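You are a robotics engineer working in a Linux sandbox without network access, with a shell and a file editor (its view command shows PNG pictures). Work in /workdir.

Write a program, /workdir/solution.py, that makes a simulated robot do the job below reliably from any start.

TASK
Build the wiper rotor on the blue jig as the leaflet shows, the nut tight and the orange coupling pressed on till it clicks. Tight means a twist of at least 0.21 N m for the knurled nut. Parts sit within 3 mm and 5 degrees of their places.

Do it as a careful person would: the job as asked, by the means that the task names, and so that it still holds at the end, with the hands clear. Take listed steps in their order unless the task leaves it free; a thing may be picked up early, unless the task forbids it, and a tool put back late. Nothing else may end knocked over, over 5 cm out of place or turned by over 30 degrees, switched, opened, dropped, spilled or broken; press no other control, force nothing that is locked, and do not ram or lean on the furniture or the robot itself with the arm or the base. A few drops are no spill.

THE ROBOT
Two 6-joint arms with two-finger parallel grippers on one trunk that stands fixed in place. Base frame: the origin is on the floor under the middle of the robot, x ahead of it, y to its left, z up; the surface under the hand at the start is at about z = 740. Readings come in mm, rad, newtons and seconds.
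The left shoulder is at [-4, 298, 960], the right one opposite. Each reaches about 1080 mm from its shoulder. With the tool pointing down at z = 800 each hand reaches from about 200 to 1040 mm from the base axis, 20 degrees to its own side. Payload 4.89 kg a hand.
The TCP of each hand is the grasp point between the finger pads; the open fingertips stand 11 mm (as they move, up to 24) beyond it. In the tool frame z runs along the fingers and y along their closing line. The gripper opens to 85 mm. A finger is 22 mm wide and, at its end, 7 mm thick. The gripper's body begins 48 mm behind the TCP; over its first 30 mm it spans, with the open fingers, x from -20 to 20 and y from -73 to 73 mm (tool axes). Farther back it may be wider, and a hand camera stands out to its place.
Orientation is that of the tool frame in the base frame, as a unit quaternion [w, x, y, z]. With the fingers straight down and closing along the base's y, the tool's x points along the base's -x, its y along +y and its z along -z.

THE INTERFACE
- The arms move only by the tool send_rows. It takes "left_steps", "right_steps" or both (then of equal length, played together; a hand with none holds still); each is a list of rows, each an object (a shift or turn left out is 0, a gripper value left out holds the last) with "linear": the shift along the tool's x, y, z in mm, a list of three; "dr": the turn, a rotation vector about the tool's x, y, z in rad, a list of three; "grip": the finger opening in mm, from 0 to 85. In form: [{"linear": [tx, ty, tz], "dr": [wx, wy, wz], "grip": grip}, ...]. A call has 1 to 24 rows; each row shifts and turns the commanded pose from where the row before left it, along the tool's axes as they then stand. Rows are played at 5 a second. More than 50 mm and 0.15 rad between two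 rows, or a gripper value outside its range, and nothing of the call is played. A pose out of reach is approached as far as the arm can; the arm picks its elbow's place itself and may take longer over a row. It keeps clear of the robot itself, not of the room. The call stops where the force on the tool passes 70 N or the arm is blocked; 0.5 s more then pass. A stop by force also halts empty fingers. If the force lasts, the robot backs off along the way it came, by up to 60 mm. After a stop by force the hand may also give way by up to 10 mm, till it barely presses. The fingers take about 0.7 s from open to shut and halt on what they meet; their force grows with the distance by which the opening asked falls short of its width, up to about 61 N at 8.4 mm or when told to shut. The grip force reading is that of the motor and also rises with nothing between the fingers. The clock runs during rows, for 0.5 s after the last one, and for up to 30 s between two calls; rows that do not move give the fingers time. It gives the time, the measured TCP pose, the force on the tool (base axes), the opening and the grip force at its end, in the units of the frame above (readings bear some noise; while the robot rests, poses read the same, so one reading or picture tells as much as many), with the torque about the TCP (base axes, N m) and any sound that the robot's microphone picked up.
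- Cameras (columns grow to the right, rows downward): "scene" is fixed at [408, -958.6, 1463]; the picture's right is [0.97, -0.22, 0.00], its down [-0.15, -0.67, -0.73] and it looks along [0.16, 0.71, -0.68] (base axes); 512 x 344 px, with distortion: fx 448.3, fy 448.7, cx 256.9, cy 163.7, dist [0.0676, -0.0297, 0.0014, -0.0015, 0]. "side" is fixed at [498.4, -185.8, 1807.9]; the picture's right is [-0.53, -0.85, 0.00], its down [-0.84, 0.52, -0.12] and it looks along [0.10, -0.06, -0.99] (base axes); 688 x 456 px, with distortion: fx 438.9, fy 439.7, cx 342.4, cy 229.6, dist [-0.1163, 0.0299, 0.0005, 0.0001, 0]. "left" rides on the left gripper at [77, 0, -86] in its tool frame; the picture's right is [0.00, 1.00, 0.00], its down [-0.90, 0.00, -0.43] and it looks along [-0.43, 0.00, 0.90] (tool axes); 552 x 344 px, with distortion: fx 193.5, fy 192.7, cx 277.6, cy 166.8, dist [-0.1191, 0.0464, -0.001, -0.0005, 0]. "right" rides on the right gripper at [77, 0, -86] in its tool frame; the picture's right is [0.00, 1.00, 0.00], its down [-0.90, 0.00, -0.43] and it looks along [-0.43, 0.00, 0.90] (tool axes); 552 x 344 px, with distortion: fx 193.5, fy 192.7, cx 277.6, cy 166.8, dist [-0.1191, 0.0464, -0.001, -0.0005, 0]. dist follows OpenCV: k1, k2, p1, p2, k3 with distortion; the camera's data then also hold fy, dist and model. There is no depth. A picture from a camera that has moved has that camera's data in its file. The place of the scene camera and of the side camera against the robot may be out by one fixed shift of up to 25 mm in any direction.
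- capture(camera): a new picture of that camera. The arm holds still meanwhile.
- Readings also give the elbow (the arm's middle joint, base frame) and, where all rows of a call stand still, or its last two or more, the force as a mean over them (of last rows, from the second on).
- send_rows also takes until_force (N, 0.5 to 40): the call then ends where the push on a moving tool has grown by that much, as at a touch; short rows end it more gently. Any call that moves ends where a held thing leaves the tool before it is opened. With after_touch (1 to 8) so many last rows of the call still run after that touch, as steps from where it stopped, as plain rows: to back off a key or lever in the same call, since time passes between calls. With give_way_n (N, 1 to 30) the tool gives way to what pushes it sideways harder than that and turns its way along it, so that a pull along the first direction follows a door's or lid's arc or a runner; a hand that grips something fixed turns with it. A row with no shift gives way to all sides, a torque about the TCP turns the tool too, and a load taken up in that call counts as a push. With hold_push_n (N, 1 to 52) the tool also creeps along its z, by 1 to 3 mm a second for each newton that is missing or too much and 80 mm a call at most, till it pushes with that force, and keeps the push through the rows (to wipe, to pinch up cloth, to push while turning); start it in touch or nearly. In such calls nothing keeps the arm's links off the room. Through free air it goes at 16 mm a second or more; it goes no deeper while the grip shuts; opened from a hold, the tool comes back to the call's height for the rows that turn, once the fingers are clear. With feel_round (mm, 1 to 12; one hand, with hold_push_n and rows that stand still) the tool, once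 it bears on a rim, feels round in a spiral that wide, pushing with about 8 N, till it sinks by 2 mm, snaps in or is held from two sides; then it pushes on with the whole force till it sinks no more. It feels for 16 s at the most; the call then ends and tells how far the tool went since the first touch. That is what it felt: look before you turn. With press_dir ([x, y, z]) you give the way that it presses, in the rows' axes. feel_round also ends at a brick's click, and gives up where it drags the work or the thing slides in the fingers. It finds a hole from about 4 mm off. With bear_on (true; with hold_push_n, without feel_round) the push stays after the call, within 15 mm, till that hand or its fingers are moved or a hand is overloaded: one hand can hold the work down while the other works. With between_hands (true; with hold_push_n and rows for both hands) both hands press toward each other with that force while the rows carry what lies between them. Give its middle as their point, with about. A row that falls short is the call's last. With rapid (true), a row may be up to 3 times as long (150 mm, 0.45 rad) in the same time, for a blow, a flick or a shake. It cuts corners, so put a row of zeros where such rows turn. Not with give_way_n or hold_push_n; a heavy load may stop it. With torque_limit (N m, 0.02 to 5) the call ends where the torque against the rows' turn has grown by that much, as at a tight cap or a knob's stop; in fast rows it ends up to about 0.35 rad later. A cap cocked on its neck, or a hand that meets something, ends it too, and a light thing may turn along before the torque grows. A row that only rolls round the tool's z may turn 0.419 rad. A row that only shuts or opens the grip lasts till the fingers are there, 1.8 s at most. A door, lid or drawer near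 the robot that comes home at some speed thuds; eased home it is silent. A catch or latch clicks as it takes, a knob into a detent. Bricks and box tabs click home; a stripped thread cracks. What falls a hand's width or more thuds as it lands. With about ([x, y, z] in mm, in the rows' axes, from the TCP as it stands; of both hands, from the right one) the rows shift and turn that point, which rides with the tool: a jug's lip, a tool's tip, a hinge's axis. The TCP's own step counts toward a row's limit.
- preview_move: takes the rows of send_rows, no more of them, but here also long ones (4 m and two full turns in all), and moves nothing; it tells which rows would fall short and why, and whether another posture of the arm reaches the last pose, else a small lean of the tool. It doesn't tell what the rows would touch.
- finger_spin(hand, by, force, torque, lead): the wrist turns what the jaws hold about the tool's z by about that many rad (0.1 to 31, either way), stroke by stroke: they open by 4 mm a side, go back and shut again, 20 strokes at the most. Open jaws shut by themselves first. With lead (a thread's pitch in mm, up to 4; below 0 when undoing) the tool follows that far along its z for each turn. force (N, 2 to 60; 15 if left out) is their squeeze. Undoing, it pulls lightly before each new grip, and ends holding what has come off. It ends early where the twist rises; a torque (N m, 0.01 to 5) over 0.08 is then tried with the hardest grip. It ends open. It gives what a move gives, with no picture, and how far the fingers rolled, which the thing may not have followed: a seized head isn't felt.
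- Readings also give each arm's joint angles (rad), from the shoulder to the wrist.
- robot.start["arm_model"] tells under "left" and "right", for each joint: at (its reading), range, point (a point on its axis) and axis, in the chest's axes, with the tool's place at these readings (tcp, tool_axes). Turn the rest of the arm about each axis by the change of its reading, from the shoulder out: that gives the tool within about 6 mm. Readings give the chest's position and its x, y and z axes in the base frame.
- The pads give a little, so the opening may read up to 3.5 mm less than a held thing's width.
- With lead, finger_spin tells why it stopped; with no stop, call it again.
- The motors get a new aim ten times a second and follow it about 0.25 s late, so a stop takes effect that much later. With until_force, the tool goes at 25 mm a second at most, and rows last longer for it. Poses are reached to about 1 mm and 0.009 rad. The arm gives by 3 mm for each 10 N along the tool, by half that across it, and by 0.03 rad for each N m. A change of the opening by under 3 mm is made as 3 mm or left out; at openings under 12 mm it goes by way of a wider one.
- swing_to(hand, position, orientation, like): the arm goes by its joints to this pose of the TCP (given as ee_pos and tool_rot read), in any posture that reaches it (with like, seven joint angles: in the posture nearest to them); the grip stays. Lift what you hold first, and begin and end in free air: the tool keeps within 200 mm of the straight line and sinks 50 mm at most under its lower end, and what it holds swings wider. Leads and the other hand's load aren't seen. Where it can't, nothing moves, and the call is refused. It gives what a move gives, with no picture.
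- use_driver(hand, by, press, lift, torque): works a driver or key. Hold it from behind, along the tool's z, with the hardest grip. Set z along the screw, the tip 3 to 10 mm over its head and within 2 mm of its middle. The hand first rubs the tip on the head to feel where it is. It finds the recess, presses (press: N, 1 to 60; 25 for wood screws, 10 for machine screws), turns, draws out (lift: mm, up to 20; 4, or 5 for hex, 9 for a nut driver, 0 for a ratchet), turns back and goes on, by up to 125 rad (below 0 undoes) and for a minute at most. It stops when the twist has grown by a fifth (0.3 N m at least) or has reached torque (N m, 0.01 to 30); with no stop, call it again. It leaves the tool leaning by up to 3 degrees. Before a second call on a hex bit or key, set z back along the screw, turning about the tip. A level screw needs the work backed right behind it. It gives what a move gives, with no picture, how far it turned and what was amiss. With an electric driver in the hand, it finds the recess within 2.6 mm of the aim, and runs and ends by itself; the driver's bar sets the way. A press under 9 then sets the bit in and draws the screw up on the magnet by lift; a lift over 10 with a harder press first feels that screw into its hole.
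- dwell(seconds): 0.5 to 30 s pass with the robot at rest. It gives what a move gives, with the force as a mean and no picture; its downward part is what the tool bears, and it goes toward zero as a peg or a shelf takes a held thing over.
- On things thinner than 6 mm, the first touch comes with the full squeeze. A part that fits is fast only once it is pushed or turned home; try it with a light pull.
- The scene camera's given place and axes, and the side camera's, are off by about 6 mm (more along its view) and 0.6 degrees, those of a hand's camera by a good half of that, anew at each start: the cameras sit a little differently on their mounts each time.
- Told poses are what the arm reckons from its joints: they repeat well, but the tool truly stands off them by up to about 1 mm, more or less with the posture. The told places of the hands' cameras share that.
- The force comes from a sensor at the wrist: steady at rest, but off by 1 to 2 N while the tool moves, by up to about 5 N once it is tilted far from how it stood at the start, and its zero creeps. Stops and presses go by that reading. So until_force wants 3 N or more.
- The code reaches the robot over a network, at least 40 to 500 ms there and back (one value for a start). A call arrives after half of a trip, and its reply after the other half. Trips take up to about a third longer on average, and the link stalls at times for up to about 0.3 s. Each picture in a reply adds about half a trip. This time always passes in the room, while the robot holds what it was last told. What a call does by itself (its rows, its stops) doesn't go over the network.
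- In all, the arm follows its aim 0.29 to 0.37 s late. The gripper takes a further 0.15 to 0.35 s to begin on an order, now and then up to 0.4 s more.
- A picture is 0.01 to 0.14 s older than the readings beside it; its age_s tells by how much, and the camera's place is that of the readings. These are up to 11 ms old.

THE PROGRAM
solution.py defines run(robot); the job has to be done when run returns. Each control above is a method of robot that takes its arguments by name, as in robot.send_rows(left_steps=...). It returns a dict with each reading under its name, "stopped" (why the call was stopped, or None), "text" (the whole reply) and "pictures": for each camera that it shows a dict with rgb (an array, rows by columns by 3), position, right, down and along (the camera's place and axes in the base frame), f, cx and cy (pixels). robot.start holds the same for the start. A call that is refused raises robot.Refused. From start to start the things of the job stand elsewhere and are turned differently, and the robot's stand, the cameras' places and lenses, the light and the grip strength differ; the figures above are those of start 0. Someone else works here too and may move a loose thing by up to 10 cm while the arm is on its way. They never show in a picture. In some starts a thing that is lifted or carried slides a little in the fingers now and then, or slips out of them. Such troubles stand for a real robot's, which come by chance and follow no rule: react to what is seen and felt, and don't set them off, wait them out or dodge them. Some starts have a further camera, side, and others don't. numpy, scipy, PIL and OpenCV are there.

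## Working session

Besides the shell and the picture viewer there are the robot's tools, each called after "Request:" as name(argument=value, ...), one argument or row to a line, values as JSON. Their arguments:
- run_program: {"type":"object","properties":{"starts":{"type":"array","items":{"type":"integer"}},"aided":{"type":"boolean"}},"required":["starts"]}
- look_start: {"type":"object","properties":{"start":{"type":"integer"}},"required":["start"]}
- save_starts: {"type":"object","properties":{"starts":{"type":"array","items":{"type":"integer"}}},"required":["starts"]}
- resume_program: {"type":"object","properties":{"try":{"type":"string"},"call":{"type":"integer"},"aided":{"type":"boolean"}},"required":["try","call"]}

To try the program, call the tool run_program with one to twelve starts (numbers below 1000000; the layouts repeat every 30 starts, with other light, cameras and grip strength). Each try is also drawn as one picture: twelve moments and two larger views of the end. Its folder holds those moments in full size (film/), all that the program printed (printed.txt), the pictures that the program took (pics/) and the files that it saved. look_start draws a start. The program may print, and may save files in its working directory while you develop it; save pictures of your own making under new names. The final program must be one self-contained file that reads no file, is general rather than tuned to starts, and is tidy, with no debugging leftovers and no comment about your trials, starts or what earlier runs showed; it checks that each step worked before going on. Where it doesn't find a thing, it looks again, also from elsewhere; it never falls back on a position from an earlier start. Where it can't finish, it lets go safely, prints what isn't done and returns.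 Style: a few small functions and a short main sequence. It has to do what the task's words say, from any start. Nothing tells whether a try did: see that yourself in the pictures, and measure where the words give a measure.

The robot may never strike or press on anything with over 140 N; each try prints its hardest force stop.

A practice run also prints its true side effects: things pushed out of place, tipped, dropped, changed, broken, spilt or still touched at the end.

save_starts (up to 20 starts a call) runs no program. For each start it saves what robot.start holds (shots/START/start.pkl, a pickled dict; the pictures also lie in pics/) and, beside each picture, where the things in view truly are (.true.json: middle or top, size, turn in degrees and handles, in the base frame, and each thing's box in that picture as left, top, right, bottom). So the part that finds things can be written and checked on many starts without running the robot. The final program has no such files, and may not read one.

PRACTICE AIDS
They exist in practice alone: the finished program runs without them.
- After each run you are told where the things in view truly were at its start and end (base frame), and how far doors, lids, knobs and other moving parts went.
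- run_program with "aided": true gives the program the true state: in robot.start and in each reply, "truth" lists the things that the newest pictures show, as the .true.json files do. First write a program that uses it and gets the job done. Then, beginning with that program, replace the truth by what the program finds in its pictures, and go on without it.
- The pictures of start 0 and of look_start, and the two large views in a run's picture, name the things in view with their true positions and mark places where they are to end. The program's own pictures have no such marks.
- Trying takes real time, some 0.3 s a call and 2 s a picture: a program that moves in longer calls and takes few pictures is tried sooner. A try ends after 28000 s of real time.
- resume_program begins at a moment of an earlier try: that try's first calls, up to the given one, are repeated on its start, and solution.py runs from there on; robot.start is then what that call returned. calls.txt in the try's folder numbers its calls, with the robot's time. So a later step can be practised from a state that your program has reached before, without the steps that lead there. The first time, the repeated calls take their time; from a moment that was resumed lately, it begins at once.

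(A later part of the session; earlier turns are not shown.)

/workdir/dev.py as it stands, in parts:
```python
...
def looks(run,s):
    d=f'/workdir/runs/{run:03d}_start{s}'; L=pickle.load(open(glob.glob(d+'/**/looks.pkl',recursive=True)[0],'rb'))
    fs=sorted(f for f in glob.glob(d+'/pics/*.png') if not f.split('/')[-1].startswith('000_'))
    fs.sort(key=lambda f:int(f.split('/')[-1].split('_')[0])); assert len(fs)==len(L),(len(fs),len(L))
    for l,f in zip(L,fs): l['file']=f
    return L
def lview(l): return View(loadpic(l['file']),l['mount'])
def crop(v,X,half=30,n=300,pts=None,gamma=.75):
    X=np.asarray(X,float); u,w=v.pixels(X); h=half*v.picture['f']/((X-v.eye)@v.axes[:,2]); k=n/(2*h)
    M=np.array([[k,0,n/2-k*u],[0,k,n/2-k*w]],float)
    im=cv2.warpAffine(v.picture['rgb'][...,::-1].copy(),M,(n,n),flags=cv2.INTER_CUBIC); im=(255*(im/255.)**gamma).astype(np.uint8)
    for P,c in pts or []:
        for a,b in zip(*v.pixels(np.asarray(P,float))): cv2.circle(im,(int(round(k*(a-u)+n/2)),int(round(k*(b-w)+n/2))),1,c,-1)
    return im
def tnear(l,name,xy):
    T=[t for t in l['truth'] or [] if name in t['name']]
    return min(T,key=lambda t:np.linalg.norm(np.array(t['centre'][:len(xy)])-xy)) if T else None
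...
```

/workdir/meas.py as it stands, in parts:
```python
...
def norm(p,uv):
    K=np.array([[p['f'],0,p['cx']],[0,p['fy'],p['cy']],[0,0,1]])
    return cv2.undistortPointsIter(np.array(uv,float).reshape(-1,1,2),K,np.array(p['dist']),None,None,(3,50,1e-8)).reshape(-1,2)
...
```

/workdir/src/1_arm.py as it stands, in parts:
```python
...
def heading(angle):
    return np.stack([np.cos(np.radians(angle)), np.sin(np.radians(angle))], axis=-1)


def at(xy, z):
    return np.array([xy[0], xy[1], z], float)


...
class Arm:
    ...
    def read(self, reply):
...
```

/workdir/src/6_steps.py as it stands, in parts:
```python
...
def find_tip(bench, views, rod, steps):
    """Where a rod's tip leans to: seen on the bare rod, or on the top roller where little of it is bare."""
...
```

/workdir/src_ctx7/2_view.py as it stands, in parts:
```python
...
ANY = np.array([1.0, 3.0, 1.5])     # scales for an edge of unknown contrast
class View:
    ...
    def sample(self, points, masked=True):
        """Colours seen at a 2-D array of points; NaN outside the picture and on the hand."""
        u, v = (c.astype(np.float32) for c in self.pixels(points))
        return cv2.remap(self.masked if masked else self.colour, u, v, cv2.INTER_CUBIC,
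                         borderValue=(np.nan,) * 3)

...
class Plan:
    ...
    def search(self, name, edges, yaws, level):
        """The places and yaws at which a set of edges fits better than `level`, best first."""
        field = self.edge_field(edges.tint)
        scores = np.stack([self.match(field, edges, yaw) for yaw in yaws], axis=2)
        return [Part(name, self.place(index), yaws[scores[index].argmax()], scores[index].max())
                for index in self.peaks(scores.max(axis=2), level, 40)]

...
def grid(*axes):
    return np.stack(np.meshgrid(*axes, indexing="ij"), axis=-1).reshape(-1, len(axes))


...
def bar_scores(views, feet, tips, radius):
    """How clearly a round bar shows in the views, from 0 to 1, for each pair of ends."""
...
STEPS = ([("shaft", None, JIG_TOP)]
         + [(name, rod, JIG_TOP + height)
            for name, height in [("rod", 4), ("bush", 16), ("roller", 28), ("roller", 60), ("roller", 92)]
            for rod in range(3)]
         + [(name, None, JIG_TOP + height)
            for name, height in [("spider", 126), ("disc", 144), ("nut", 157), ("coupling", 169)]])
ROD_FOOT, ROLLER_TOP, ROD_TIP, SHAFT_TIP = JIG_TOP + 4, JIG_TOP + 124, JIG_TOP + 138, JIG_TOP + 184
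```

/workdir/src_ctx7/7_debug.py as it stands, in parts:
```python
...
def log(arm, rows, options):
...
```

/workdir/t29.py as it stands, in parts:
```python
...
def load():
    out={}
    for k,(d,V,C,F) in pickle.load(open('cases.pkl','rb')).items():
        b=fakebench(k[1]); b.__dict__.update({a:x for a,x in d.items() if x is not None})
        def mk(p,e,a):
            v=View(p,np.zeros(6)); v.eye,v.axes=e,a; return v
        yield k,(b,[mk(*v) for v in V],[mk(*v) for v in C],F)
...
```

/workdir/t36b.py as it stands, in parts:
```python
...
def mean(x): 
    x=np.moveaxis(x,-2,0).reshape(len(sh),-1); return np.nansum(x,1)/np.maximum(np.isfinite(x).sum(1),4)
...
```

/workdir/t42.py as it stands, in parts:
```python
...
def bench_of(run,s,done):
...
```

```bash
cd /workdir && cat src/9_rods.py && cat > t55.py <<'E'
from t42 import *
for s in (225,215,104):
    L=looks(35,s)
    for l in L:
        if l['tag'] and l['tag'][0] in('inspect','close'):
            print(s,l['tag'],np.round(l['pos']),l['yaw'],[t['centre'] for t in l['truth'] or [] if 'rod' in t['name']])
    break
E
python3 t55.py; cat runs/035_start225/log.txt | tail -30
```

```text
_fit_next = fit_next


def fit_next(bench):
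    if bench.done >= 4:
        arm = bench.arm
        for k in range(3):
            for yaw in (0, 60):
                tag("close", k)
                arm.look_from(at(bench.tips[k] - 45 * heading(yaw), TRAVEL + 76), yaw)
        raise Trouble("practice ends here")
    _fit_next(bench)


def make_room(bench):
    pass
225 ('inspect', 'shaft', None, 750.0) [ 752. -115.  984.] 0.0 [[815.0, -155.0, 811.0], [815.0, -200.0, 811.0], [815.0, -245.0, 811.0]]
225 ('inspect', 'shaft', None, 750.0) [ 678. -158.  985.] 0.0 [[815.0, -155.0, 811.0], [815.0, -200.0, 811.0], [815.0, -245.0, 811.0]]
225 ('inspect', 'shaft', None, 750.0) [ 678. -242.  984.] 0.0 [[815.0, -155.0, 811.0], [815.0, -200.0, 811.0], [815.0, -245.0, 811.0]]
225 ('inspect', 'shaft', None, 750.0) [ 752. -285.  985.] 0.0 [[815.0, -155.0, 811.0], [815.0, -200.0, 811.0], [815.0, -245.0, 811.0]]
225 ('inspect', 'rod', 0, 754.0) [ 752. -116.  985.] 0.0 [[815.0, -155.0, 811.0], [723.0, -199.0, 821.0], [815.0, -245.0, 811.0]]
225 ('inspect', 'rod', 0, 754.0) [ 678. -159.  985.] 0.0 [[815.0, -155.0, 811.0], [723.0, -199.0, 821.0], [815.0, -245.0, 811.0]]
225 ('inspect', 'rod', 0, 754.0) [ 678. -243.  985.] 0.0 [[815.0, -155.0, 811.0], [723.0, -199.0, 821.0], [815.0, -245.0, 811.0]]
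225 ('inspect', 'rod', 0, 754.0) [ 751. -285.  986.] 0.0 [[815.0, -155.0, 811.0], [723.0, -199.0, 821.0], [815.0, -245.0, 811.0]]
225 ('inspect', 'rod', 1, 754.0) [ 752. -116.  984.] 0.0 [[651.0, -158.0, 821.0], [723.0, -194.0, 821.0], [815.0, -245.0, 811.0]]
225 ('inspect', 'rod', 1, 754.0) [ 678. -158.  985.] 0.0 [[651.0, -158.0, 821.0], [723.0, -194.0, 821.0], [815.0, -245.0, 811.0]]
225 ('inspect', 'rod', 1, 754.0) [ 678. -242.  985.] 0.0 [[651.0, -158.0, 821.0], [723.0, -194.0, 821.0], [815.0, -245.0, 811.0]]
225 ('inspect', 'rod', 1, 754.0) [ 752. -286.  985.] 0.0 [[651.0, -158.0, 821.0], [723.0, -194.0, 821.0], [815.0, -245.0, 811.0]]
225 ('inspect', 'rod', 2, 754.0) [ 752. -115.  985.] 0.0 [[653.0, -152.0, 821.0], [723.0, -194.0, 821.0], [646.0, -240.0, 821.0]]
225 ('inspect', 'rod', 2, 754.0) [ 678. -159.  985.] 0.0 [[653.0, -152.0, 821.0], [723.0, -194.0, 821.0], [646.0, -240.0, 821.0]]
225 ('inspect', 'rod', 2, 754.0) [ 679. -243.  985.] 0.0 [[653.0, -152.0, 821.0], [723.0, -194.0, 821.0], [646.0, -240.0, 821.0]]
225 ('inspect', 'rod', 2, 754.0) [ 752. -285.  985.] 0.0 [[653.0, -152.0, 821.0], [723.0, -194.0, 821.0], [646.0, -240.0, 821.0]]
225 ('close', 0) [ 755. -188.  975.] 0.0 [[653.0, -152.0, 821.0], [723.0, -194.0, 821.0], [646.0, -239.0, 821.0]]
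225 ('close', 0) [ 739. -160.  974.] 60.0 [[653.0, -152.0, 821.0], [723.0, -194.0, 821.0], [646.0, -239.0, 821.0]]
225 ('close', 1) [ 687. -147.  975.] 0.0 [[653.0, -152.0, 821.0], [723.0, -194.0, 821.0], [646.0, -239.0, 821.0]]
225 ('close', 1) [ 672. -118.  976.] 60.0 [[653.0, -152.0, 821.0], [723.0, -194.0, 821.0], [646.0, -239.0, 821.0]]
225 ('close', 2) [ 674. -239.  975.] 0.0 [[653.0, -152.0, 821.0], [723.0, -194.0, 821.0], [646.0, -239.0, 821.0]]
225 ('close', 2) [ 658. -211.  975.] 60.0 [[653.0, -152.0, 821.0], [723.0, -194.0, 821.0], [646.0, -239.0, 821.0]]
#80 lowered [723.73, -201.08, 753.7] aim [722.84, -200.53] 752.0
#82     right [723.5, -202.5, 870.9] F [-0.1, 0.6, -0.2] w 8.0 [] stopped in row 2 (right hand): TOUCH
#84     right [722.8, -197.3, 872.3] F [0.8, -1.7, -0.3] w 8.0 [] stopped in row 2 (right hand): TOUCH
#85 captive [True, True]
#97 in place rod rod [ 722.6 -200.1] yaw 0.0 sc 0.57 [-0.2, 0.42] 20.5
#102 pinch 8.0
#105 tips [-0.2, 0.42] 0.57
#105 STEP 2 rod 1 158.5
#111 gripped [815.4, -155.7, 860.6] [0.13, -0.21, 0.6] 8.0 25.6 [0.0, 0.5, 1.0]
#111 present rod -22.5 11.13
#119 lowered [650.72, -158.36, 754.4] aim [650.9, -158.86] 752.0
#121     right [650.2, -160.5, 872.5] F [0.5, 0.4, -0.2] w 8.0 [] stopped in row 2 (right hand): TOUCH
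#123     right [652.6, -156.1, 872.9] F [0.0, -0.5, 0.0] w 8.0 [] stopped in row 2 (right hand): TOUCH
#124 captive [True, True]
#136 in place rod rod [ 651.7 -159.3] yaw 0.0 sc 0.69 [0.81, -0.39] 10.24
#141 pinch 8.0
#144 tips [-0.61, 11.86] 0.65 [0.81, -0.39] 0.69
#144 STEP 3 rod 2 218.2
#150 gripped [814.8, -245.7, 860.5] [-0.25, -0.21, 0.5] 8.0 25.2 [0.2, 0.6, 0.9]
#150 present rod 22.5 11.22
#158     right [651.4, -241.9, 870.6] F [0.1, 0.9, 1.7] w 8.0 [] stopped in row 9 (right hand): TOUCH
#158 lowered [650.99, -242.22, 754.6] aim [650.78, -242.0] 752.0
#160     right [651.9, -244.5, 872.8] F [0.2, 0.7, 0.2] w 8.0 [] stopped in row 2 (right hand): TOUCH
#162     right [650.4, -239.0, 873.6] F [0.3, -1.5, 0.4] w 8.0 [] stopped in row 2 (right hand): TOUCH
#163 captive [True, True]
#175 in place rod rod [ 641.9 -238.8] yaw 0.0 sc 0.65 [-8.85, 3.21] 10.8
#180 pinch 8.0
#183 tips [0.2, 12.87] 0.61 [4.63, 12.67] 0.73 [-8.85, 3.21] 0.65
#206 
#206 STOPPED practice ends here
```

```bash
cd /workdir && cat > t56.py <<'E'
from t42 import *
import pickle
D=[]
for s in (225,215,104,210,211,213,222,224,228,229):
    L=looks(35,s); b=bench_of(35,s,4)
    I=[l for l in L if l['tag'] and l['tag'][0]=='inspect' and l['tag'][1]=='rod' and l['tag'][2]==2][-4:]
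    C=[l for l in L if l['tag'] and l['tag'][0]=='close']
    V=[lview(l) for l in I]; W=[lview(l) for l in C]
    for k in range(3):
        seat=b.seat(k)
        c=np.mean([tnear(l,'rod',seat)['centre'][:2] for l in I+C],axis=0)
        tip=seat+2.0*(c-seat)
        p=find_tip(b,V,k,STEPS[:4]); q=find_tip(b,W,k,STEPS[:4])
        print(s,k,'true lean',tip-seat,'est',p.xy-seat,'err',p.xy-tip,round(p.score,2),'close',q.xy-tip)
        D.append(dict(s=s,k=k,seat=seat,tip=tip,est=p.xy,I=I,C=C))
pickle.dump(D,open('tips.pkl','wb'))
E
python3 t56.py
```

```text
225 0 true lean [ 0.4  13.17] est [ 0.39 12.87] err [-0.01 -0.3 ] 0.61 close [ 0.6 -0.1]
225 1 true lean [ 4.25 13.78] est [ 4.63 12.67] err [ 0.38 -1.1 ] 0.73 close [ 0.38 -2.72]
225 2 true lean [-9.45  5.25] est [-8.85  3.21] err [ 0.61 -2.04] 0.65 close [ 0.21 -1.23]
215 0 true lean [-6.4 -6. ] est [-5.83 -8.85] err [ 0.57 -2.85] 0.62 close [ 1.18 -3.66]
215 1 true lean [-2.4  -7.14] est [-2.82 -9.85] err [-0.42 -2.72] 0.67 close [-0.81 -2.1 ]
215 2 true lean [-2.4   3.14] est [-0.61 -0.59] err [ 1.79 -3.72] 0.64 close [ 1.79 -2.94]
104 0 true lean [11.8 -2.4] est [10.25 -2.01] err [-1.55  0.39] 0.56 close [2.07 0.78]
104 1 true lean [-7.4   3.26] est [-0.2  11.67] err [7.2  8.41] 0.68 close [-4.05 -4.88]
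104 2 true lean [-8.2  -8.46] est [-8.63 -6.84] err [-0.43  1.62] 0.62 close [ 0.16 -1.17]
210 0 true lean [ 5.4 12.8] est [ 5.64 10.47] err [ 0.24 -2.33] 0.62 close [ 1.44 -1.13]
210 1 true lean [-1.8   1.26] est [0.39 0.2 ] err [ 2.19 -1.07] 0.67 close [ 0.6  -1.88]
210 2 true lean [ 9.8  -5.26] est [ 8.24 -7.04] err [-1.56 -1.77] 0.68 close [ 1.65 -1.77]
211 0 true lean [-7.8  7.2] est [-8.04  8.65] err [-0.24  1.45] 0.63 close [-1.25  0.84]
211 1 true lean [-9.8  -1.94] est [-10.44  -0.61] err [-0.64  1.32] 0.69 close [-1.25  0.12]
211 2 true lean [-1.8   1.14] est [-0.2  0.2] err [ 1.6  -0.94] 0.67 close [ 1.6  -0.13]
213 0 true lean [-10.8   -4.23] est [-10.86  -5.02] err [-0.06 -0.79] 0.61 close [ 1.36 -1.57]
213 1 true lean [-10.95   1.18] est [-9.66  1.  ] err [ 1.29 -0.17] 0.65 close [ 0.28 -2.18]
213 2 true lean [ 8.55 -0.15] est [ 9.85 -2.43] err [ 1.31 -2.28] 0.69 close [ 2.71 -1.25]
222 0 true lean [-10.2   0.8] est [-11.05   1.81] err [-0.85  1.01] 0.64 close [-0.05  1.21]
222 1 true lean [-8.2   5.66] est [-8.43  6.84] err [-0.23  1.18] 0.71 close [0.16 0.76]
222 2 true lean [-0.2   1.94] est [-0.39  0.61] err [-0.19 -1.32] 0.66 close [ 0.   -1.32]
224 0 true lean [ 4.4  12.23] est [ 4.02 12.45] err [-0.38  0.22] 0.66 close [-1.19 -0.37]
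224 1 true lean [-7.45 -2.65] est [-9.04 -3.6 ] err [-1.59 -0.95] 0.68 close [-1.79 -0.75]
224 2 true lean [ 5.05 -4.38] est [ 0.81 -0.39] err [-4.25  3.99] 0.72 close [ 2.37 -4.47]
228 0 true lean [10.6   6.46] est [8.04 7.43] err [-2.56  0.96] 0.6 close [-1.75  1.38]
228 1 true lean [-9.51 -5.37] est [-10.44  -3.82] err [-0.93  1.55] 0.7 close [-1.54 -0.24]
228 2 true lean [ 0.31 -8.69] est [-1.   -5.22] err [-1.31  3.47] 0.66 close [-1.31 -1.97]
229 0 true lean [-11.6  -2. ] est [-11.86  -2.4 ] err [-0.26 -0.4 ] 0.63 close [ 1.16 -1.21]
229 1 true lean [  4.4  -11.14] est [  6.62 -10.66] err [2.22 0.47] 0.7 close [ 1.83 -1.12]
229 2 true lean [9.6  3.14] est [9.44 2.21] err [-0.16 -0.93] 0.69 close [ 1.85 -1.74]
```

```bash
cd /workdir && cat > t57.py <<'E'
from t42 import *
import pickle,sys
D=pickle.load(open('tips.pkl','rb')); rows=[]
for s,k in ((104,1),(224,2),(215,2),(228,2),(215,0)):
    d=[d for d in D if d['s']==s and d['k']==k][0]; row=[]
    for l in d['I']+d['C'][2*k:2*k+2]:
        v=lview(l)
        row.append(crop(v,at((d['tip']+d['seat'])/2*0+d['tip'],880),half=32,n=240,pts=[([at(d['tip'],888)],(0,255,0)),([at(d['est'],888)],(0,0,255))]))
    rows.append(np.hstack(row))
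cv2.imwrite('v/a.png',np.vstack(rows))
E
python3 t57.py
```

```text
(no output)
```

View /workdir/v/a.png

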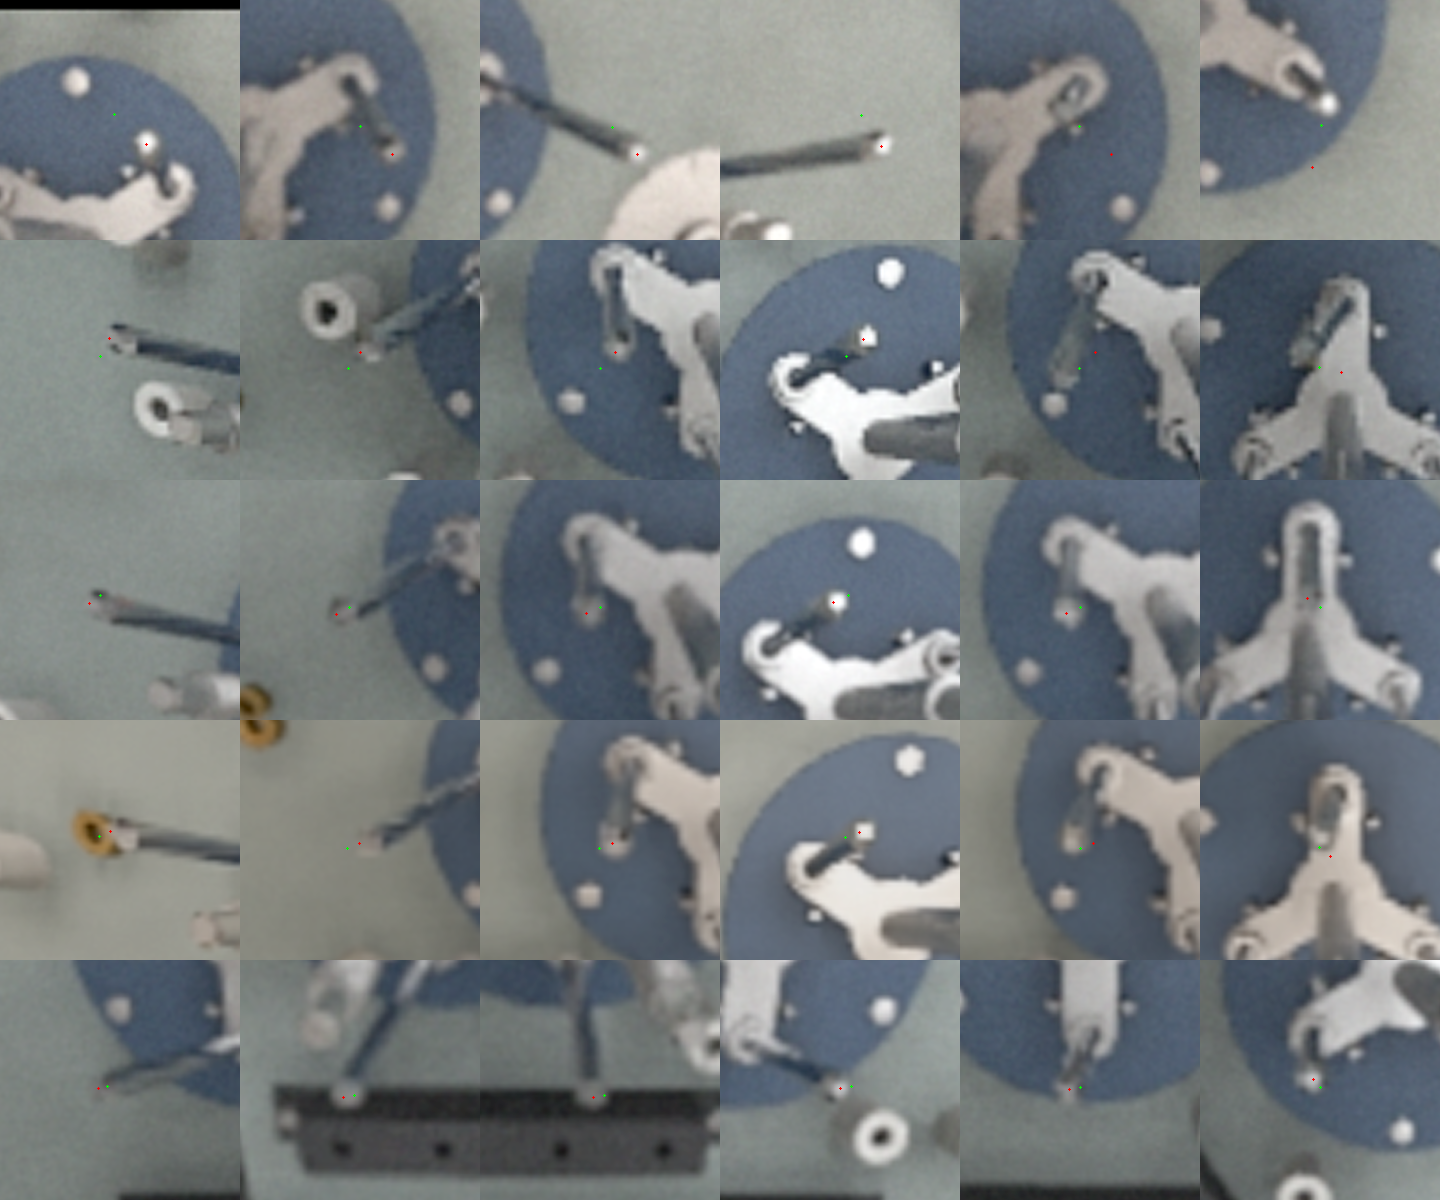

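```bash
cd /workdir && cat > t56.py <<'E'
from t42 import *
import pickle
D=[]
for s in (225,215,104,210,211,213,222,224,228,229):
    L=looks(35,s); b=bench_of(35,s,4)
    for r in range(3):
      I=[l for l in L if l['tag'] and l['tag'][0]=='inspect' and l['tag'][1]=='rod' and l['tag'][2]==r][-4:]
      V=[lview(l) for l in I]
      for k in range(r+1):
        seat=b.seat(k)
        cs=np.array([tnear(l,'rod',seat)['centre'][:2] for l in I]); c=cs.mean(0)
        tip=seat+2.0*(c-seat)
        p=find_tip(b,V,k,STEPS[:2+r])
        D.append(dict(s=s,r=r,k=k,seat=seat,tip=tip,est=p.xy,I=I,spread=np.ptp(cs,axis=0).max()))
        print(s,r,k,'true lean',tip-seat,'est',p.xy-seat,'err',p.xy-tip,round(p.score,2),'spread',D[-1]['spread'])
pickle.dump(D,open('tips.pkl','wb'))
E
python3 t56.py
```

```text
225 0 0 true lean [0.4  3.17] est [0.   0.42] err [-0.4  -2.75] 0.57 spread 0.0
225 1 0 true lean [ 0.4  13.17] est [-0.61 11.86] err [-1.01 -1.3 ] 0.65 spread 0.0
225 1 1 true lean [0.25 1.78] est [ 1.   -0.39] err [ 0.75 -2.17] 0.69 spread 0.0
225 2 0 true lean [ 0.4  13.17] est [ 0.39 12.87] err [-0.01 -0.3 ] 0.61 spread 0.0
225 2 1 true lean [ 4.25 13.78] est [ 4.63 12.67] err [ 0.38 -1.1 ] 0.73 spread 0.0
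225 2 2 true lean [-9.45  4.05] est [-8.85  3.21] err [ 0.61 -0.84] 0.65 spread 0.0
215 0 0 true lean [-4.4 -4. ] est [-4.44 -7.23] err [-0.04 -3.23] 0.61 spread 0.0
215 1 0 true lean [-4.4 -6. ] est [-4.41 -6.84] err [-0.01 -0.84] 0.58 spread 0.0
215 1 1 true lean [-2.4  -3.14] est [-1.81 -6.03] err [ 0.59 -2.89] 0.66 spread 0.0
215 2 0 true lean [-6.4 -6. ] est [-5.83 -8.85] err [ 0.57 -2.85] 0.62 spread 0.0
215 2 1 true lean [-2.4  -7.14] est [-2.82 -9.85] err [-0.42 -2.72] 0.67 spread 0.0
215 2 2 true lean [-2.4   3.14] est [-0.61 -0.59] err [ 1.79 -3.72] 0.64 spread 0.0
104 0 0 true lean [9.8 0.8] est [11.05  0.42] err [ 1.25 -0.38] 0.58 spread 0.0
104 1 0 true lean [11.8 -1.2] est [ 9.24 -1.  ] err [-2.56  0.19] 0.56 spread 0.0
104 1 1 true lean [-0.2  -0.34] est [ 0.61 -0.2 ] err [0.81 0.14] 0.67 spread 0.0
104 2 0 true lean [11.8 -1.2] est [10.25 -2.01] err [-1.55 -0.81] 0.56 spread 0.0
104 2 1 true lean [-0.2  11.66] est [-0.2  11.67] err [0.   0.01] 0.68 spread 0.0
104 2 2 true lean [-8.2  -6.06] est [-8.63 -6.84] err [-0.43 -0.78] 0.62 spread 0.0
210 0 0 true lean [-0.6  2.8] est [-0.2  2.4] err [ 0.4 -0.4] 0.61 spread 0.0
210 1 0 true lean [ 5.4 10.8] est [4.83 9.04] err [-0.57 -1.76] 0.63 spread 0.0
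210 1 1 true lean [-0.6   3.66] est [0.81 0.39] err [ 1.41 -3.27] 0.7 spread 0.0
210 2 0 true lean [ 5.4 12.8] est [ 5.64 10.47] err [ 0.24 -2.33] 0.62 spread 0.0
210 2 1 true lean [-0.6   3.66] est [0.39 0.2 ] err [ 0.99 -3.47] 0.67 spread 0.0
210 2 2 true lean [ 7.4  -4.06] est [ 8.24 -7.04] err [ 0.84 -2.97] 0.68 spread 0.0
211 0 0 true lean [0.2 1.2] est [0.39 2.82] err [0.19 1.62] 0.6 spread 0.0
211 1 0 true lean [-7.8  9.2] est [-7.03  9.66] err [0.76 0.46] 0.64 spread 0.0
211 1 1 true lean [-9.8  -1.94] est [-10.05  -2.01] err [-0.25 -0.07] 0.71 spread 0.0
211 2 0 true lean [-7.8  7.2] est [-8.04  8.65] err [-0.24  1.45] 0.63 spread 0.0
211 2 1 true lean [-9.8  -1.94] est [-10.44  -0.61] err [-0.64  1.32] 0.69 spread 0.0
211 2 2 true lean [-1.8   2.34] est [-0.2  0.2] err [ 1.6  -2.14] 0.67 spread 0.0
213 0 0 true lean [-8.8  -4.23] est [-8.85 -4.63] err [-0.05 -0.4 ] 0.61 spread 0.0
213 1 0 true lean [-10.8   -4.23] est [-10.44  -5.22] err [ 0.36 -0.99] 0.59 spread 0.0
213 1 1 true lean [-8.95  0.38] est [-9.66 -0.78] err [-0.71 -1.16] 0.67 spread 0.0
213 2 0 true lean [-10.8   -4.23] est [-10.86  -5.02] err [-0.06 -0.79] 0.61 spread 0.0
213 2 1 true lean [-10.95   2.38] est [-9.66  1.  ] err [ 1.29 -1.37] 0.65 spread 0.0
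213 2 2 true lean [ 7.35 -1.35] est [ 9.85 -2.43] err [ 2.51 -1.08] 0.69 spread 0.0
222 0 0 true lean [-6.2 -1.2] est [-4.44 -0.61] err [1.76 0.59] 0.6 spread 0.0
222 1 0 true lean [-10.2   0.8] est [-11.05   1.62] err [-0.85  0.82] 0.63 spread 0.0
222 1 1 true lean [-8.2   3.66] est [-8.46  4.02] err [-0.26  0.36] 0.69 spread 0.0
222 2 0 true lean [-10.2   0.8] est [-11.05   1.81] err [-0.85  1.01] 0.64 spread 0.0
222 2 1 true lean [-8.2   5.66] est [-8.43  6.84] err [-0.23  1.18] 0.71 spread 0.0
222 2 2 true lean [-0.2   1.94] est [-0.39  0.61] err [-0.19 -1.32] 0.66 spread 0.0
224 0 0 true lean [0.4  2.23] est [-0.2   0.81] err [-0.6  -1.42] 0.61 spread 0.0
224 1 0 true lean [ 2.4  12.23] est [ 0.81 11.06] err [-1.59 -1.18] 0.67 spread 0.0
224 1 1 true lean [-9.45 -2.65] est [-9.66 -3.02] err [-0.2  -0.36] 0.68 spread 0.0
224 2 0 true lean [ 4.4  12.23] est [ 4.02 12.45] err [-0.38  0.22] 0.66 spread 0.0
224 2 1 true lean [-7.45 -2.65] est [-9.04 -3.6 ] err [-1.59 -0.95] 0.68 spread 0.0
224 2 2 true lean [0.25 1.62] est [ 0.81 -0.39] err [ 0.55 -2.01] 0.72 spread 0.0
228 0 0 true lean [1.4  0.46] est [0.81 1.  ] err [-0.59  0.54] 0.59 spread 0.0
228 1 0 true lean [9.4  6.46] est [8.43 8.24] err [-0.97  1.77] 0.6 spread 0.0
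228 1 1 true lean [-0.31 -0.17] est [-1.81 -3.41] err [-1.5  -3.24] 0.67 spread 0.0
228 2 0 true lean [9.4  6.46] est [8.04 7.43] err [-1.36  0.96] 0.6 spread 0.0
228 2 1 true lean [-8.31 -4.17] est [-10.44  -3.82] err [-2.13  0.35] 0.7 spread 0.0
228 2 2 true lean [-0.89 -3.89] est [-1.   -5.22] err [-0.11 -1.33] 0.66 spread 0.0
229 0 0 true lean [-11.6  -0.8] est [-11.25  -2.6 ] err [ 0.35 -1.8 ] 0.64 spread 0.0
229 1 0 true lean [-11.6  -2.8] est [-12.26  -2.01] err [-0.66  0.79] 0.62 spread 0.0
229 1 1 true lean [ 6.4  -7.94] est [  7.03 -10.44] err [ 0.63 -2.5 ] 0.7 spread 0.0
229 2 0 true lean [-11.6  -0.8] est [-11.86  -2.4 ] err [-0.26 -1.6 ] 0.63 spread 0.0
229 2 1 true lean [ 4.4  -9.94] est [  6.62 -10.66] err [ 2.22 -0.73] 0.7 spread 0.0
229 2 2 true lean [8.4  4.34] est [9.44 2.21] err [ 1.04 -2.13] 0.69 spread 0.0
```

```bash
cd /workdir && cat > t58.py <<'E'
import glob,re,collections
C=collections.Counter(); N=collections.Counter()
for f in sorted(glob.glob('runs/03[34]_start*/log.txt')+glob.glob('runs/02[0-9]_start*/log.txt')):
    L=open(f).read().splitlines(); step=None; n=0
    for l in L:
        m=re.search(r'STEP (\d+) (\w+) (\w+)',l)
        if m: step=(m[2],m[3]); n=0; first=True
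        m=re.search(r'lowered \[([-\d.]+), ([-\d.]+), ([-\d.]+)\] aim \[.*\] ([\d.]+)',l)
        if m and step and step[0] in('bush','roller') and abs(float(m[4])-871)<0.1:
            if first:
                N[step]+=1
                if float(m[3])>875.5: C[step]+=1; print(f,step,l)
            first=False
print(C,N)
E
python3 t58.py; grep -n -A28 'STEP 4 ' runs/034_start225/log.txt | cut -c1-200; grep -B6 'STEP 4 ' runs/034_start225/log.txt
```

```text
runs/023_start104/log.txt ('bush', '0') #189 lowered [621.78, -252.37, 887.3] aim [621.09, -252.01] 871.0
runs/023_start104/log.txt ('bush', '2') #250 lowered [557.17, -289.76, 888.1] aim [557.16, -290.1] 871.0
runs/033_start215/log.txt ('bush', '0') #204 lowered [679.75, -209.79, 887.9] aim [678.9, -209.76] 871.0
runs/034_start225/log.txt ('bush', '0') #199 lowered [733.6, -203.28, 882.7] aim [733.18, -203.43] 871.0
Counter({('bush', '0'): 3, ('bush', '2'): 1}) Counter({('roller', '0'): 104, ('roller', '1'): 104, ('roller', '2'): 101, ('bush', '0'): 38, ('bush', '1'): 37, ('bush', '2'): 36})
45:#183 STEP 4 bush 0 279.4
46-#187 hover bush [695.22, -399.44] [0.9, 0.41] 0.86 yaw 30.0 tilt 0
47-#190 gripped [695.1, -399.2, 767.1] [-0.12, 0.24, 0.6] 18.0 17.5 [-0.5, 0.0, 3.1]
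48-#190 present bush 22.5 10.25
49-#198     width changed 18.0 17.2
50-#198     right [733.9, -203.7, 913.7] F [0.3, 0.1, 0.1] w 17.2 [] stopped in row 9 (right hand): TOUCH
51-#199     right [733.5, -203.3, 909.2] F [0.4, 0.1, 0.4] w 17.2 [] stopped in row 4 (right hand): TOUCH
52-#199 lowered [733.6, -203.28, 882.7] aim [733.18, -203.43] 871.0
53-#202     right [734.8, -202.7, 907.0] F [0.2, -0.4, 2.5] w 17.2 [] stopped in row 5 (right hand): TOUCH
54-#203     right [735.0, -202.6, 907.0] F [0.1, -0.2, 2.5] w 17.2 [] stopped in row 3 (right hand): TOUCH
55-#203 lowered [735.15, -202.52, 880.5] aim [735.03, -202.67] 871.0
56-#206     right [731.7, -204.6, 909.4] F [-0.1, -0.3, 0.9] w 17.2 [] stopped in row 4 (right hand): TOUCH
57-#207     right [731.1, -203.7, 908.9] F [0.0, 0.0, 1.3] w 17.2 [] stopped in row 3 (right hand): TOUCH
58-#207 lowered [731.25, -203.62, 882.4] aim [731.33, -204.2] 871.0
59-#210     right [732.6, -201.9, 908.7] F [0.2, -0.2, 1.9] w 17.2 [] stopped in row 4 (right hand): TOUCH
60-#211     right [733.1, -201.7, 908.3] F [0.2, -0.1, 1.0] w 17.2 [] stopped in row 3 (right hand): TOUCH
61-#211 lowered [733.25, -201.62, 881.8] aim [732.41, -201.58] 871.0
62-#214     right [734.4, -206.0, 908.9] F [-0.2, 0.5, 1.2] w 17.2 [] stopped in row 4 (right hand): TOUCH
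63-#215     right [734.0, -205.5, 908.7] F [-0.3, 0.5, 2.1] w 17.2 [] stopped in row 3 (right hand): TOUCH
64-#215 lowered [734.15, -205.42, 882.2] aim [733.95, -205.28] 871.0
65-#218     right [736.0, -201.9, 906.7] F [-0.2, -0.6, 2.0] w 17.2 [] stopped in row 4 (right hand): TOUCH
66-#219     right [736.0, -201.9, 906.7] F [-0.1, -0.4, 1.6] w 17.2 [] stopped in row 3 (right hand): TOUCH
67-#219 lowered [736.15, -201.82, 880.2] aim [736.41, -202.09] 871.0
68-#222 lowered [729.65, -205.32, 870.9] aim [729.95, -204.77] 871.0
69-#223 lowered [723.25, -200.92, 855.7] aim [722.74, -200.64] 856.0
70-#224 lowered [722.75, -200.62, 819.4] aim [722.74, -200.64] 818.5
71-#236 in place bush [-0.57, -0.94] -0.12 0.12
72-#244 in place bush [1.61, -1.14] -0.12 0.13
73-#244 tips [-11.25, -3.02] 0.57 [-4.41, 10.08] 0.69 [1.4, 0.39] 0.68
#160     right [652.0, -244.5, 872.2] F [0.4, 0.0, -0.3] w 8.0 [] stopped in row 2 (right hand): TOUCH
#162     right [650.1, -239.1, 872.1] F [1.4, 0.4, 0.1] w 8.0 [] stopped in row 2 (right hand): TOUCH
#163 captive [True, True]
#175 in place rod rod [ 650.3 -241.3] yaw 0.0 sc 0.67 [-0.39, 0.78] 11.42
#180 pinch 8.0
#183 tips [10.44, -2.79] 0.57 [-4.83, 9.44] 0.68 [-0.39, 0.78] 0.67
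#183 STEP 4 bush 0 279.4
```

```bash
cd /workdir && cat > t59.py <<'E'
from t42 import *
import pickle
D=pickle.load(open('tips.pkl','rb'))
for d in D: d['V']=[lview(l) for l in d['I']]
def cap(views,tips,r):
    out=[]
    for v in views:
        ray=tips-v.eye; dist=np.linalg.norm(ray,axis=1,keepdims=True); ray/=dist
        a=np.cross(ray,[1,0,0.]); a/=np.linalg.norm(a,axis=1,keepdims=True); b=np.cross(ray,a)
        h=heading(np.arange(0,360,22.5)); ring=a[:,None]*h[:,:1]+b[:,None]*h[:,1:]
        g=0.8*dist.mean()/v.picture['f']
        step=v.sample(tips[:,None]+ring*(r-g))-v.sample(tips[:,None]+ring*(r+g))
        st=np.linalg.norm(step*ANY,axis=2)
        out.append(st/(st+0.12))
    out=np.concatenate(out,axis=1)
    return np.nansum(out,axis=1)/np.maximum(np.isfinite(out).sum(axis=1),8)
def est(views,seat,w,r=3.5,z=131.5,lo=15):
    lean=np.zeros(2); foot=at(seat,ROD_FOOT)
    for reach,count in (0.105,29),(0.105/12,13):
        leans=lean+grid(*[np.linspace(-reach,reach,count)]*2); dirs=np.insert(leans,2,1,axis=1)
        sc=bar_scores(views,foot+lo*dirs,foot+130*dirs,4)
        if w: sc=sc+w*cap(views,foot+z*dirs,r)
        lean=leans[sc.argmax()]
    return seat+lean*134
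if __name__=='__main__':
  for kw in (dict(w=0),dict(w=0,lo=60),dict(w=.5),dict(w=1),dict(w=1,r=3),dict(w=1,r=4),dict(w=3),dict(w=1,lo=60)):
    E=np.array([est(d['V'],d['seat'],**kw)-d['tip'] for d in D]); S=np.array([d['s'] for d in D])
    for s in set(S): E[S==s]-=E[S==s].mean(0)
    n=np.linalg.norm(E,axis=1); print(kw,'rms',E.std(0),'max',np.sort(n)[-4:])
E
python3 t59.py
```

```text
{'w': 0} rms [0.86 0.99] max [2.2  2.44 2.92 3.1 ]
{'w': 0, 'lo': 60} rms [0.79 0.86] max [1.9  1.92 2.62 2.84]
{'w': 0.5} rms [0.79 0.72] max [1.62 1.88 2.05 2.09]
{'w': 1} rms [1.95 2.43] max [ 5.86  6.64  6.64 17.41]
{'w': 1, 'r': 3} rms [1.91 2.52] max [ 6.06  6.51  6.62 18.62]
{'w': 1, 'r': 4} rms [2.02 2.37] max [ 5.77  6.76  6.99 16.76]
{'w': 3} rms [2.23 2.91] max [ 9.63 10.46 12.14 14.51]
{'w': 1, 'lo': 60} rms [1.22 1.51] max [ 2.03  2.71  4.3  11.52]
```

```bash
cd /workdir && cat > t60.py <<'E'
from t59 import *
def est2(views,seat,w,r=3.5,z=131.5,lo=15,span=.025):
    lean=np.zeros(2); foot=at(seat,ROD_FOOT)
    for k,(reach,count) in enumerate([(0.105,29),(span,21)]):
        leans=lean+grid(*[np.linspace(-reach,reach,count)]*2); dirs=np.insert(leans,2,1,axis=1)
        sc=bar_scores(views,foot+lo*dirs,foot+130*dirs,4)
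        if w and k: sc=sc+w*cap(views,foot+z*dirs,r)
        lean=leans[sc.argmax()]
    return seat+lean*134
if __name__=='__main__':
  for kw in (dict(w=0,lo=60),dict(w=0,lo=80),dict(w=.5),dict(w=1),dict(w=.5,lo=60),dict(w=1,lo=60),dict(w=3,lo=60),dict(w=1,lo=60,r=3),dict(w=1,lo=60,r=4,z=130)):
    E=np.array([est2(d['V'],d['seat'],**kw)-d['tip'] for d in D]); S=np.array([d['s'] for d in D])
    for s in set(S): E[S==s]-=E[S==s].mean(0)
    n=np.linalg.norm(E,axis=1); print(kw,'rms',E.std(0),'max',np.sort(n)[-4:])
  rows=[]
  for run,s in ((34,225),(33,215),(23,104)):
    L=looks(run,s); b=bench_of(run,s,4)
    O=[l for l in L if l['tag'] and l['tag'][0]=='over' and l['tag'][1]=='bush' and l['tag'][3]>900][:1]
    I=[l for l in L if l['tag'] and l['tag'][0]=='inspect' and l['tag'][1]=='rod' and l['tag'][2]==2][:4]
    V=[lview(l) for l in I]; old=est(V,b.seat(0),0); new=est2(V,b.seat(0),1,lo=60); print(s,old-b.seat(0),new-b.seat(0))
    rows.append(np.hstack([crop(lview(l),at(old,886),half=20,n=280,pts=[([at(new,886)],(0,255,0)),([at(old,886)],(0,0,255))]) for l in O+I]))
  cv2.imwrite('v/a.png',np.vstack(rows))
E
python3 t60.py
```

```text
{'w': 0, 'lo': 60} rms [0.79 0.84] max [1.87 1.87 2.58 2.73]
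{'w': 0, 'lo': 80} rms [0.81 0.89] max [2.01 2.08 2.19 2.48]
{'w': 0.5} rms [0.8  0.74] max [1.85 1.95 2.05 2.12]
{'w': 1} rms [0.88 0.76] max [1.95 1.99 2.12 2.16]
{'w': 0.5, 'lo': 60} rms [0.75 0.76] max [1.8  1.86 1.88 1.93]
{'w': 1, 'lo': 60} rms [0.8  0.78] max [1.9  1.9  2.07 2.2 ]
{'w': 3, 'lo': 60} rms [0.91 0.77] max [1.94 2.1  2.25 2.43]
{'w': 1, 'lo': 60, 'r': 3} rms [0.81 0.86] max [1.88 1.9  2.08 2.18]
{'w': 1, 'lo': 60, 'r': 4, 'z': 130} rms [0.82 0.88] max [2.19 2.24 2.24 2.53]
225 [10.44 -2.82] [13.74 -0.34]
215 [ 5.44 -8.65] [ 7.03 -8.71]
104 [-2.01 -2.62] [0. 0.]
```

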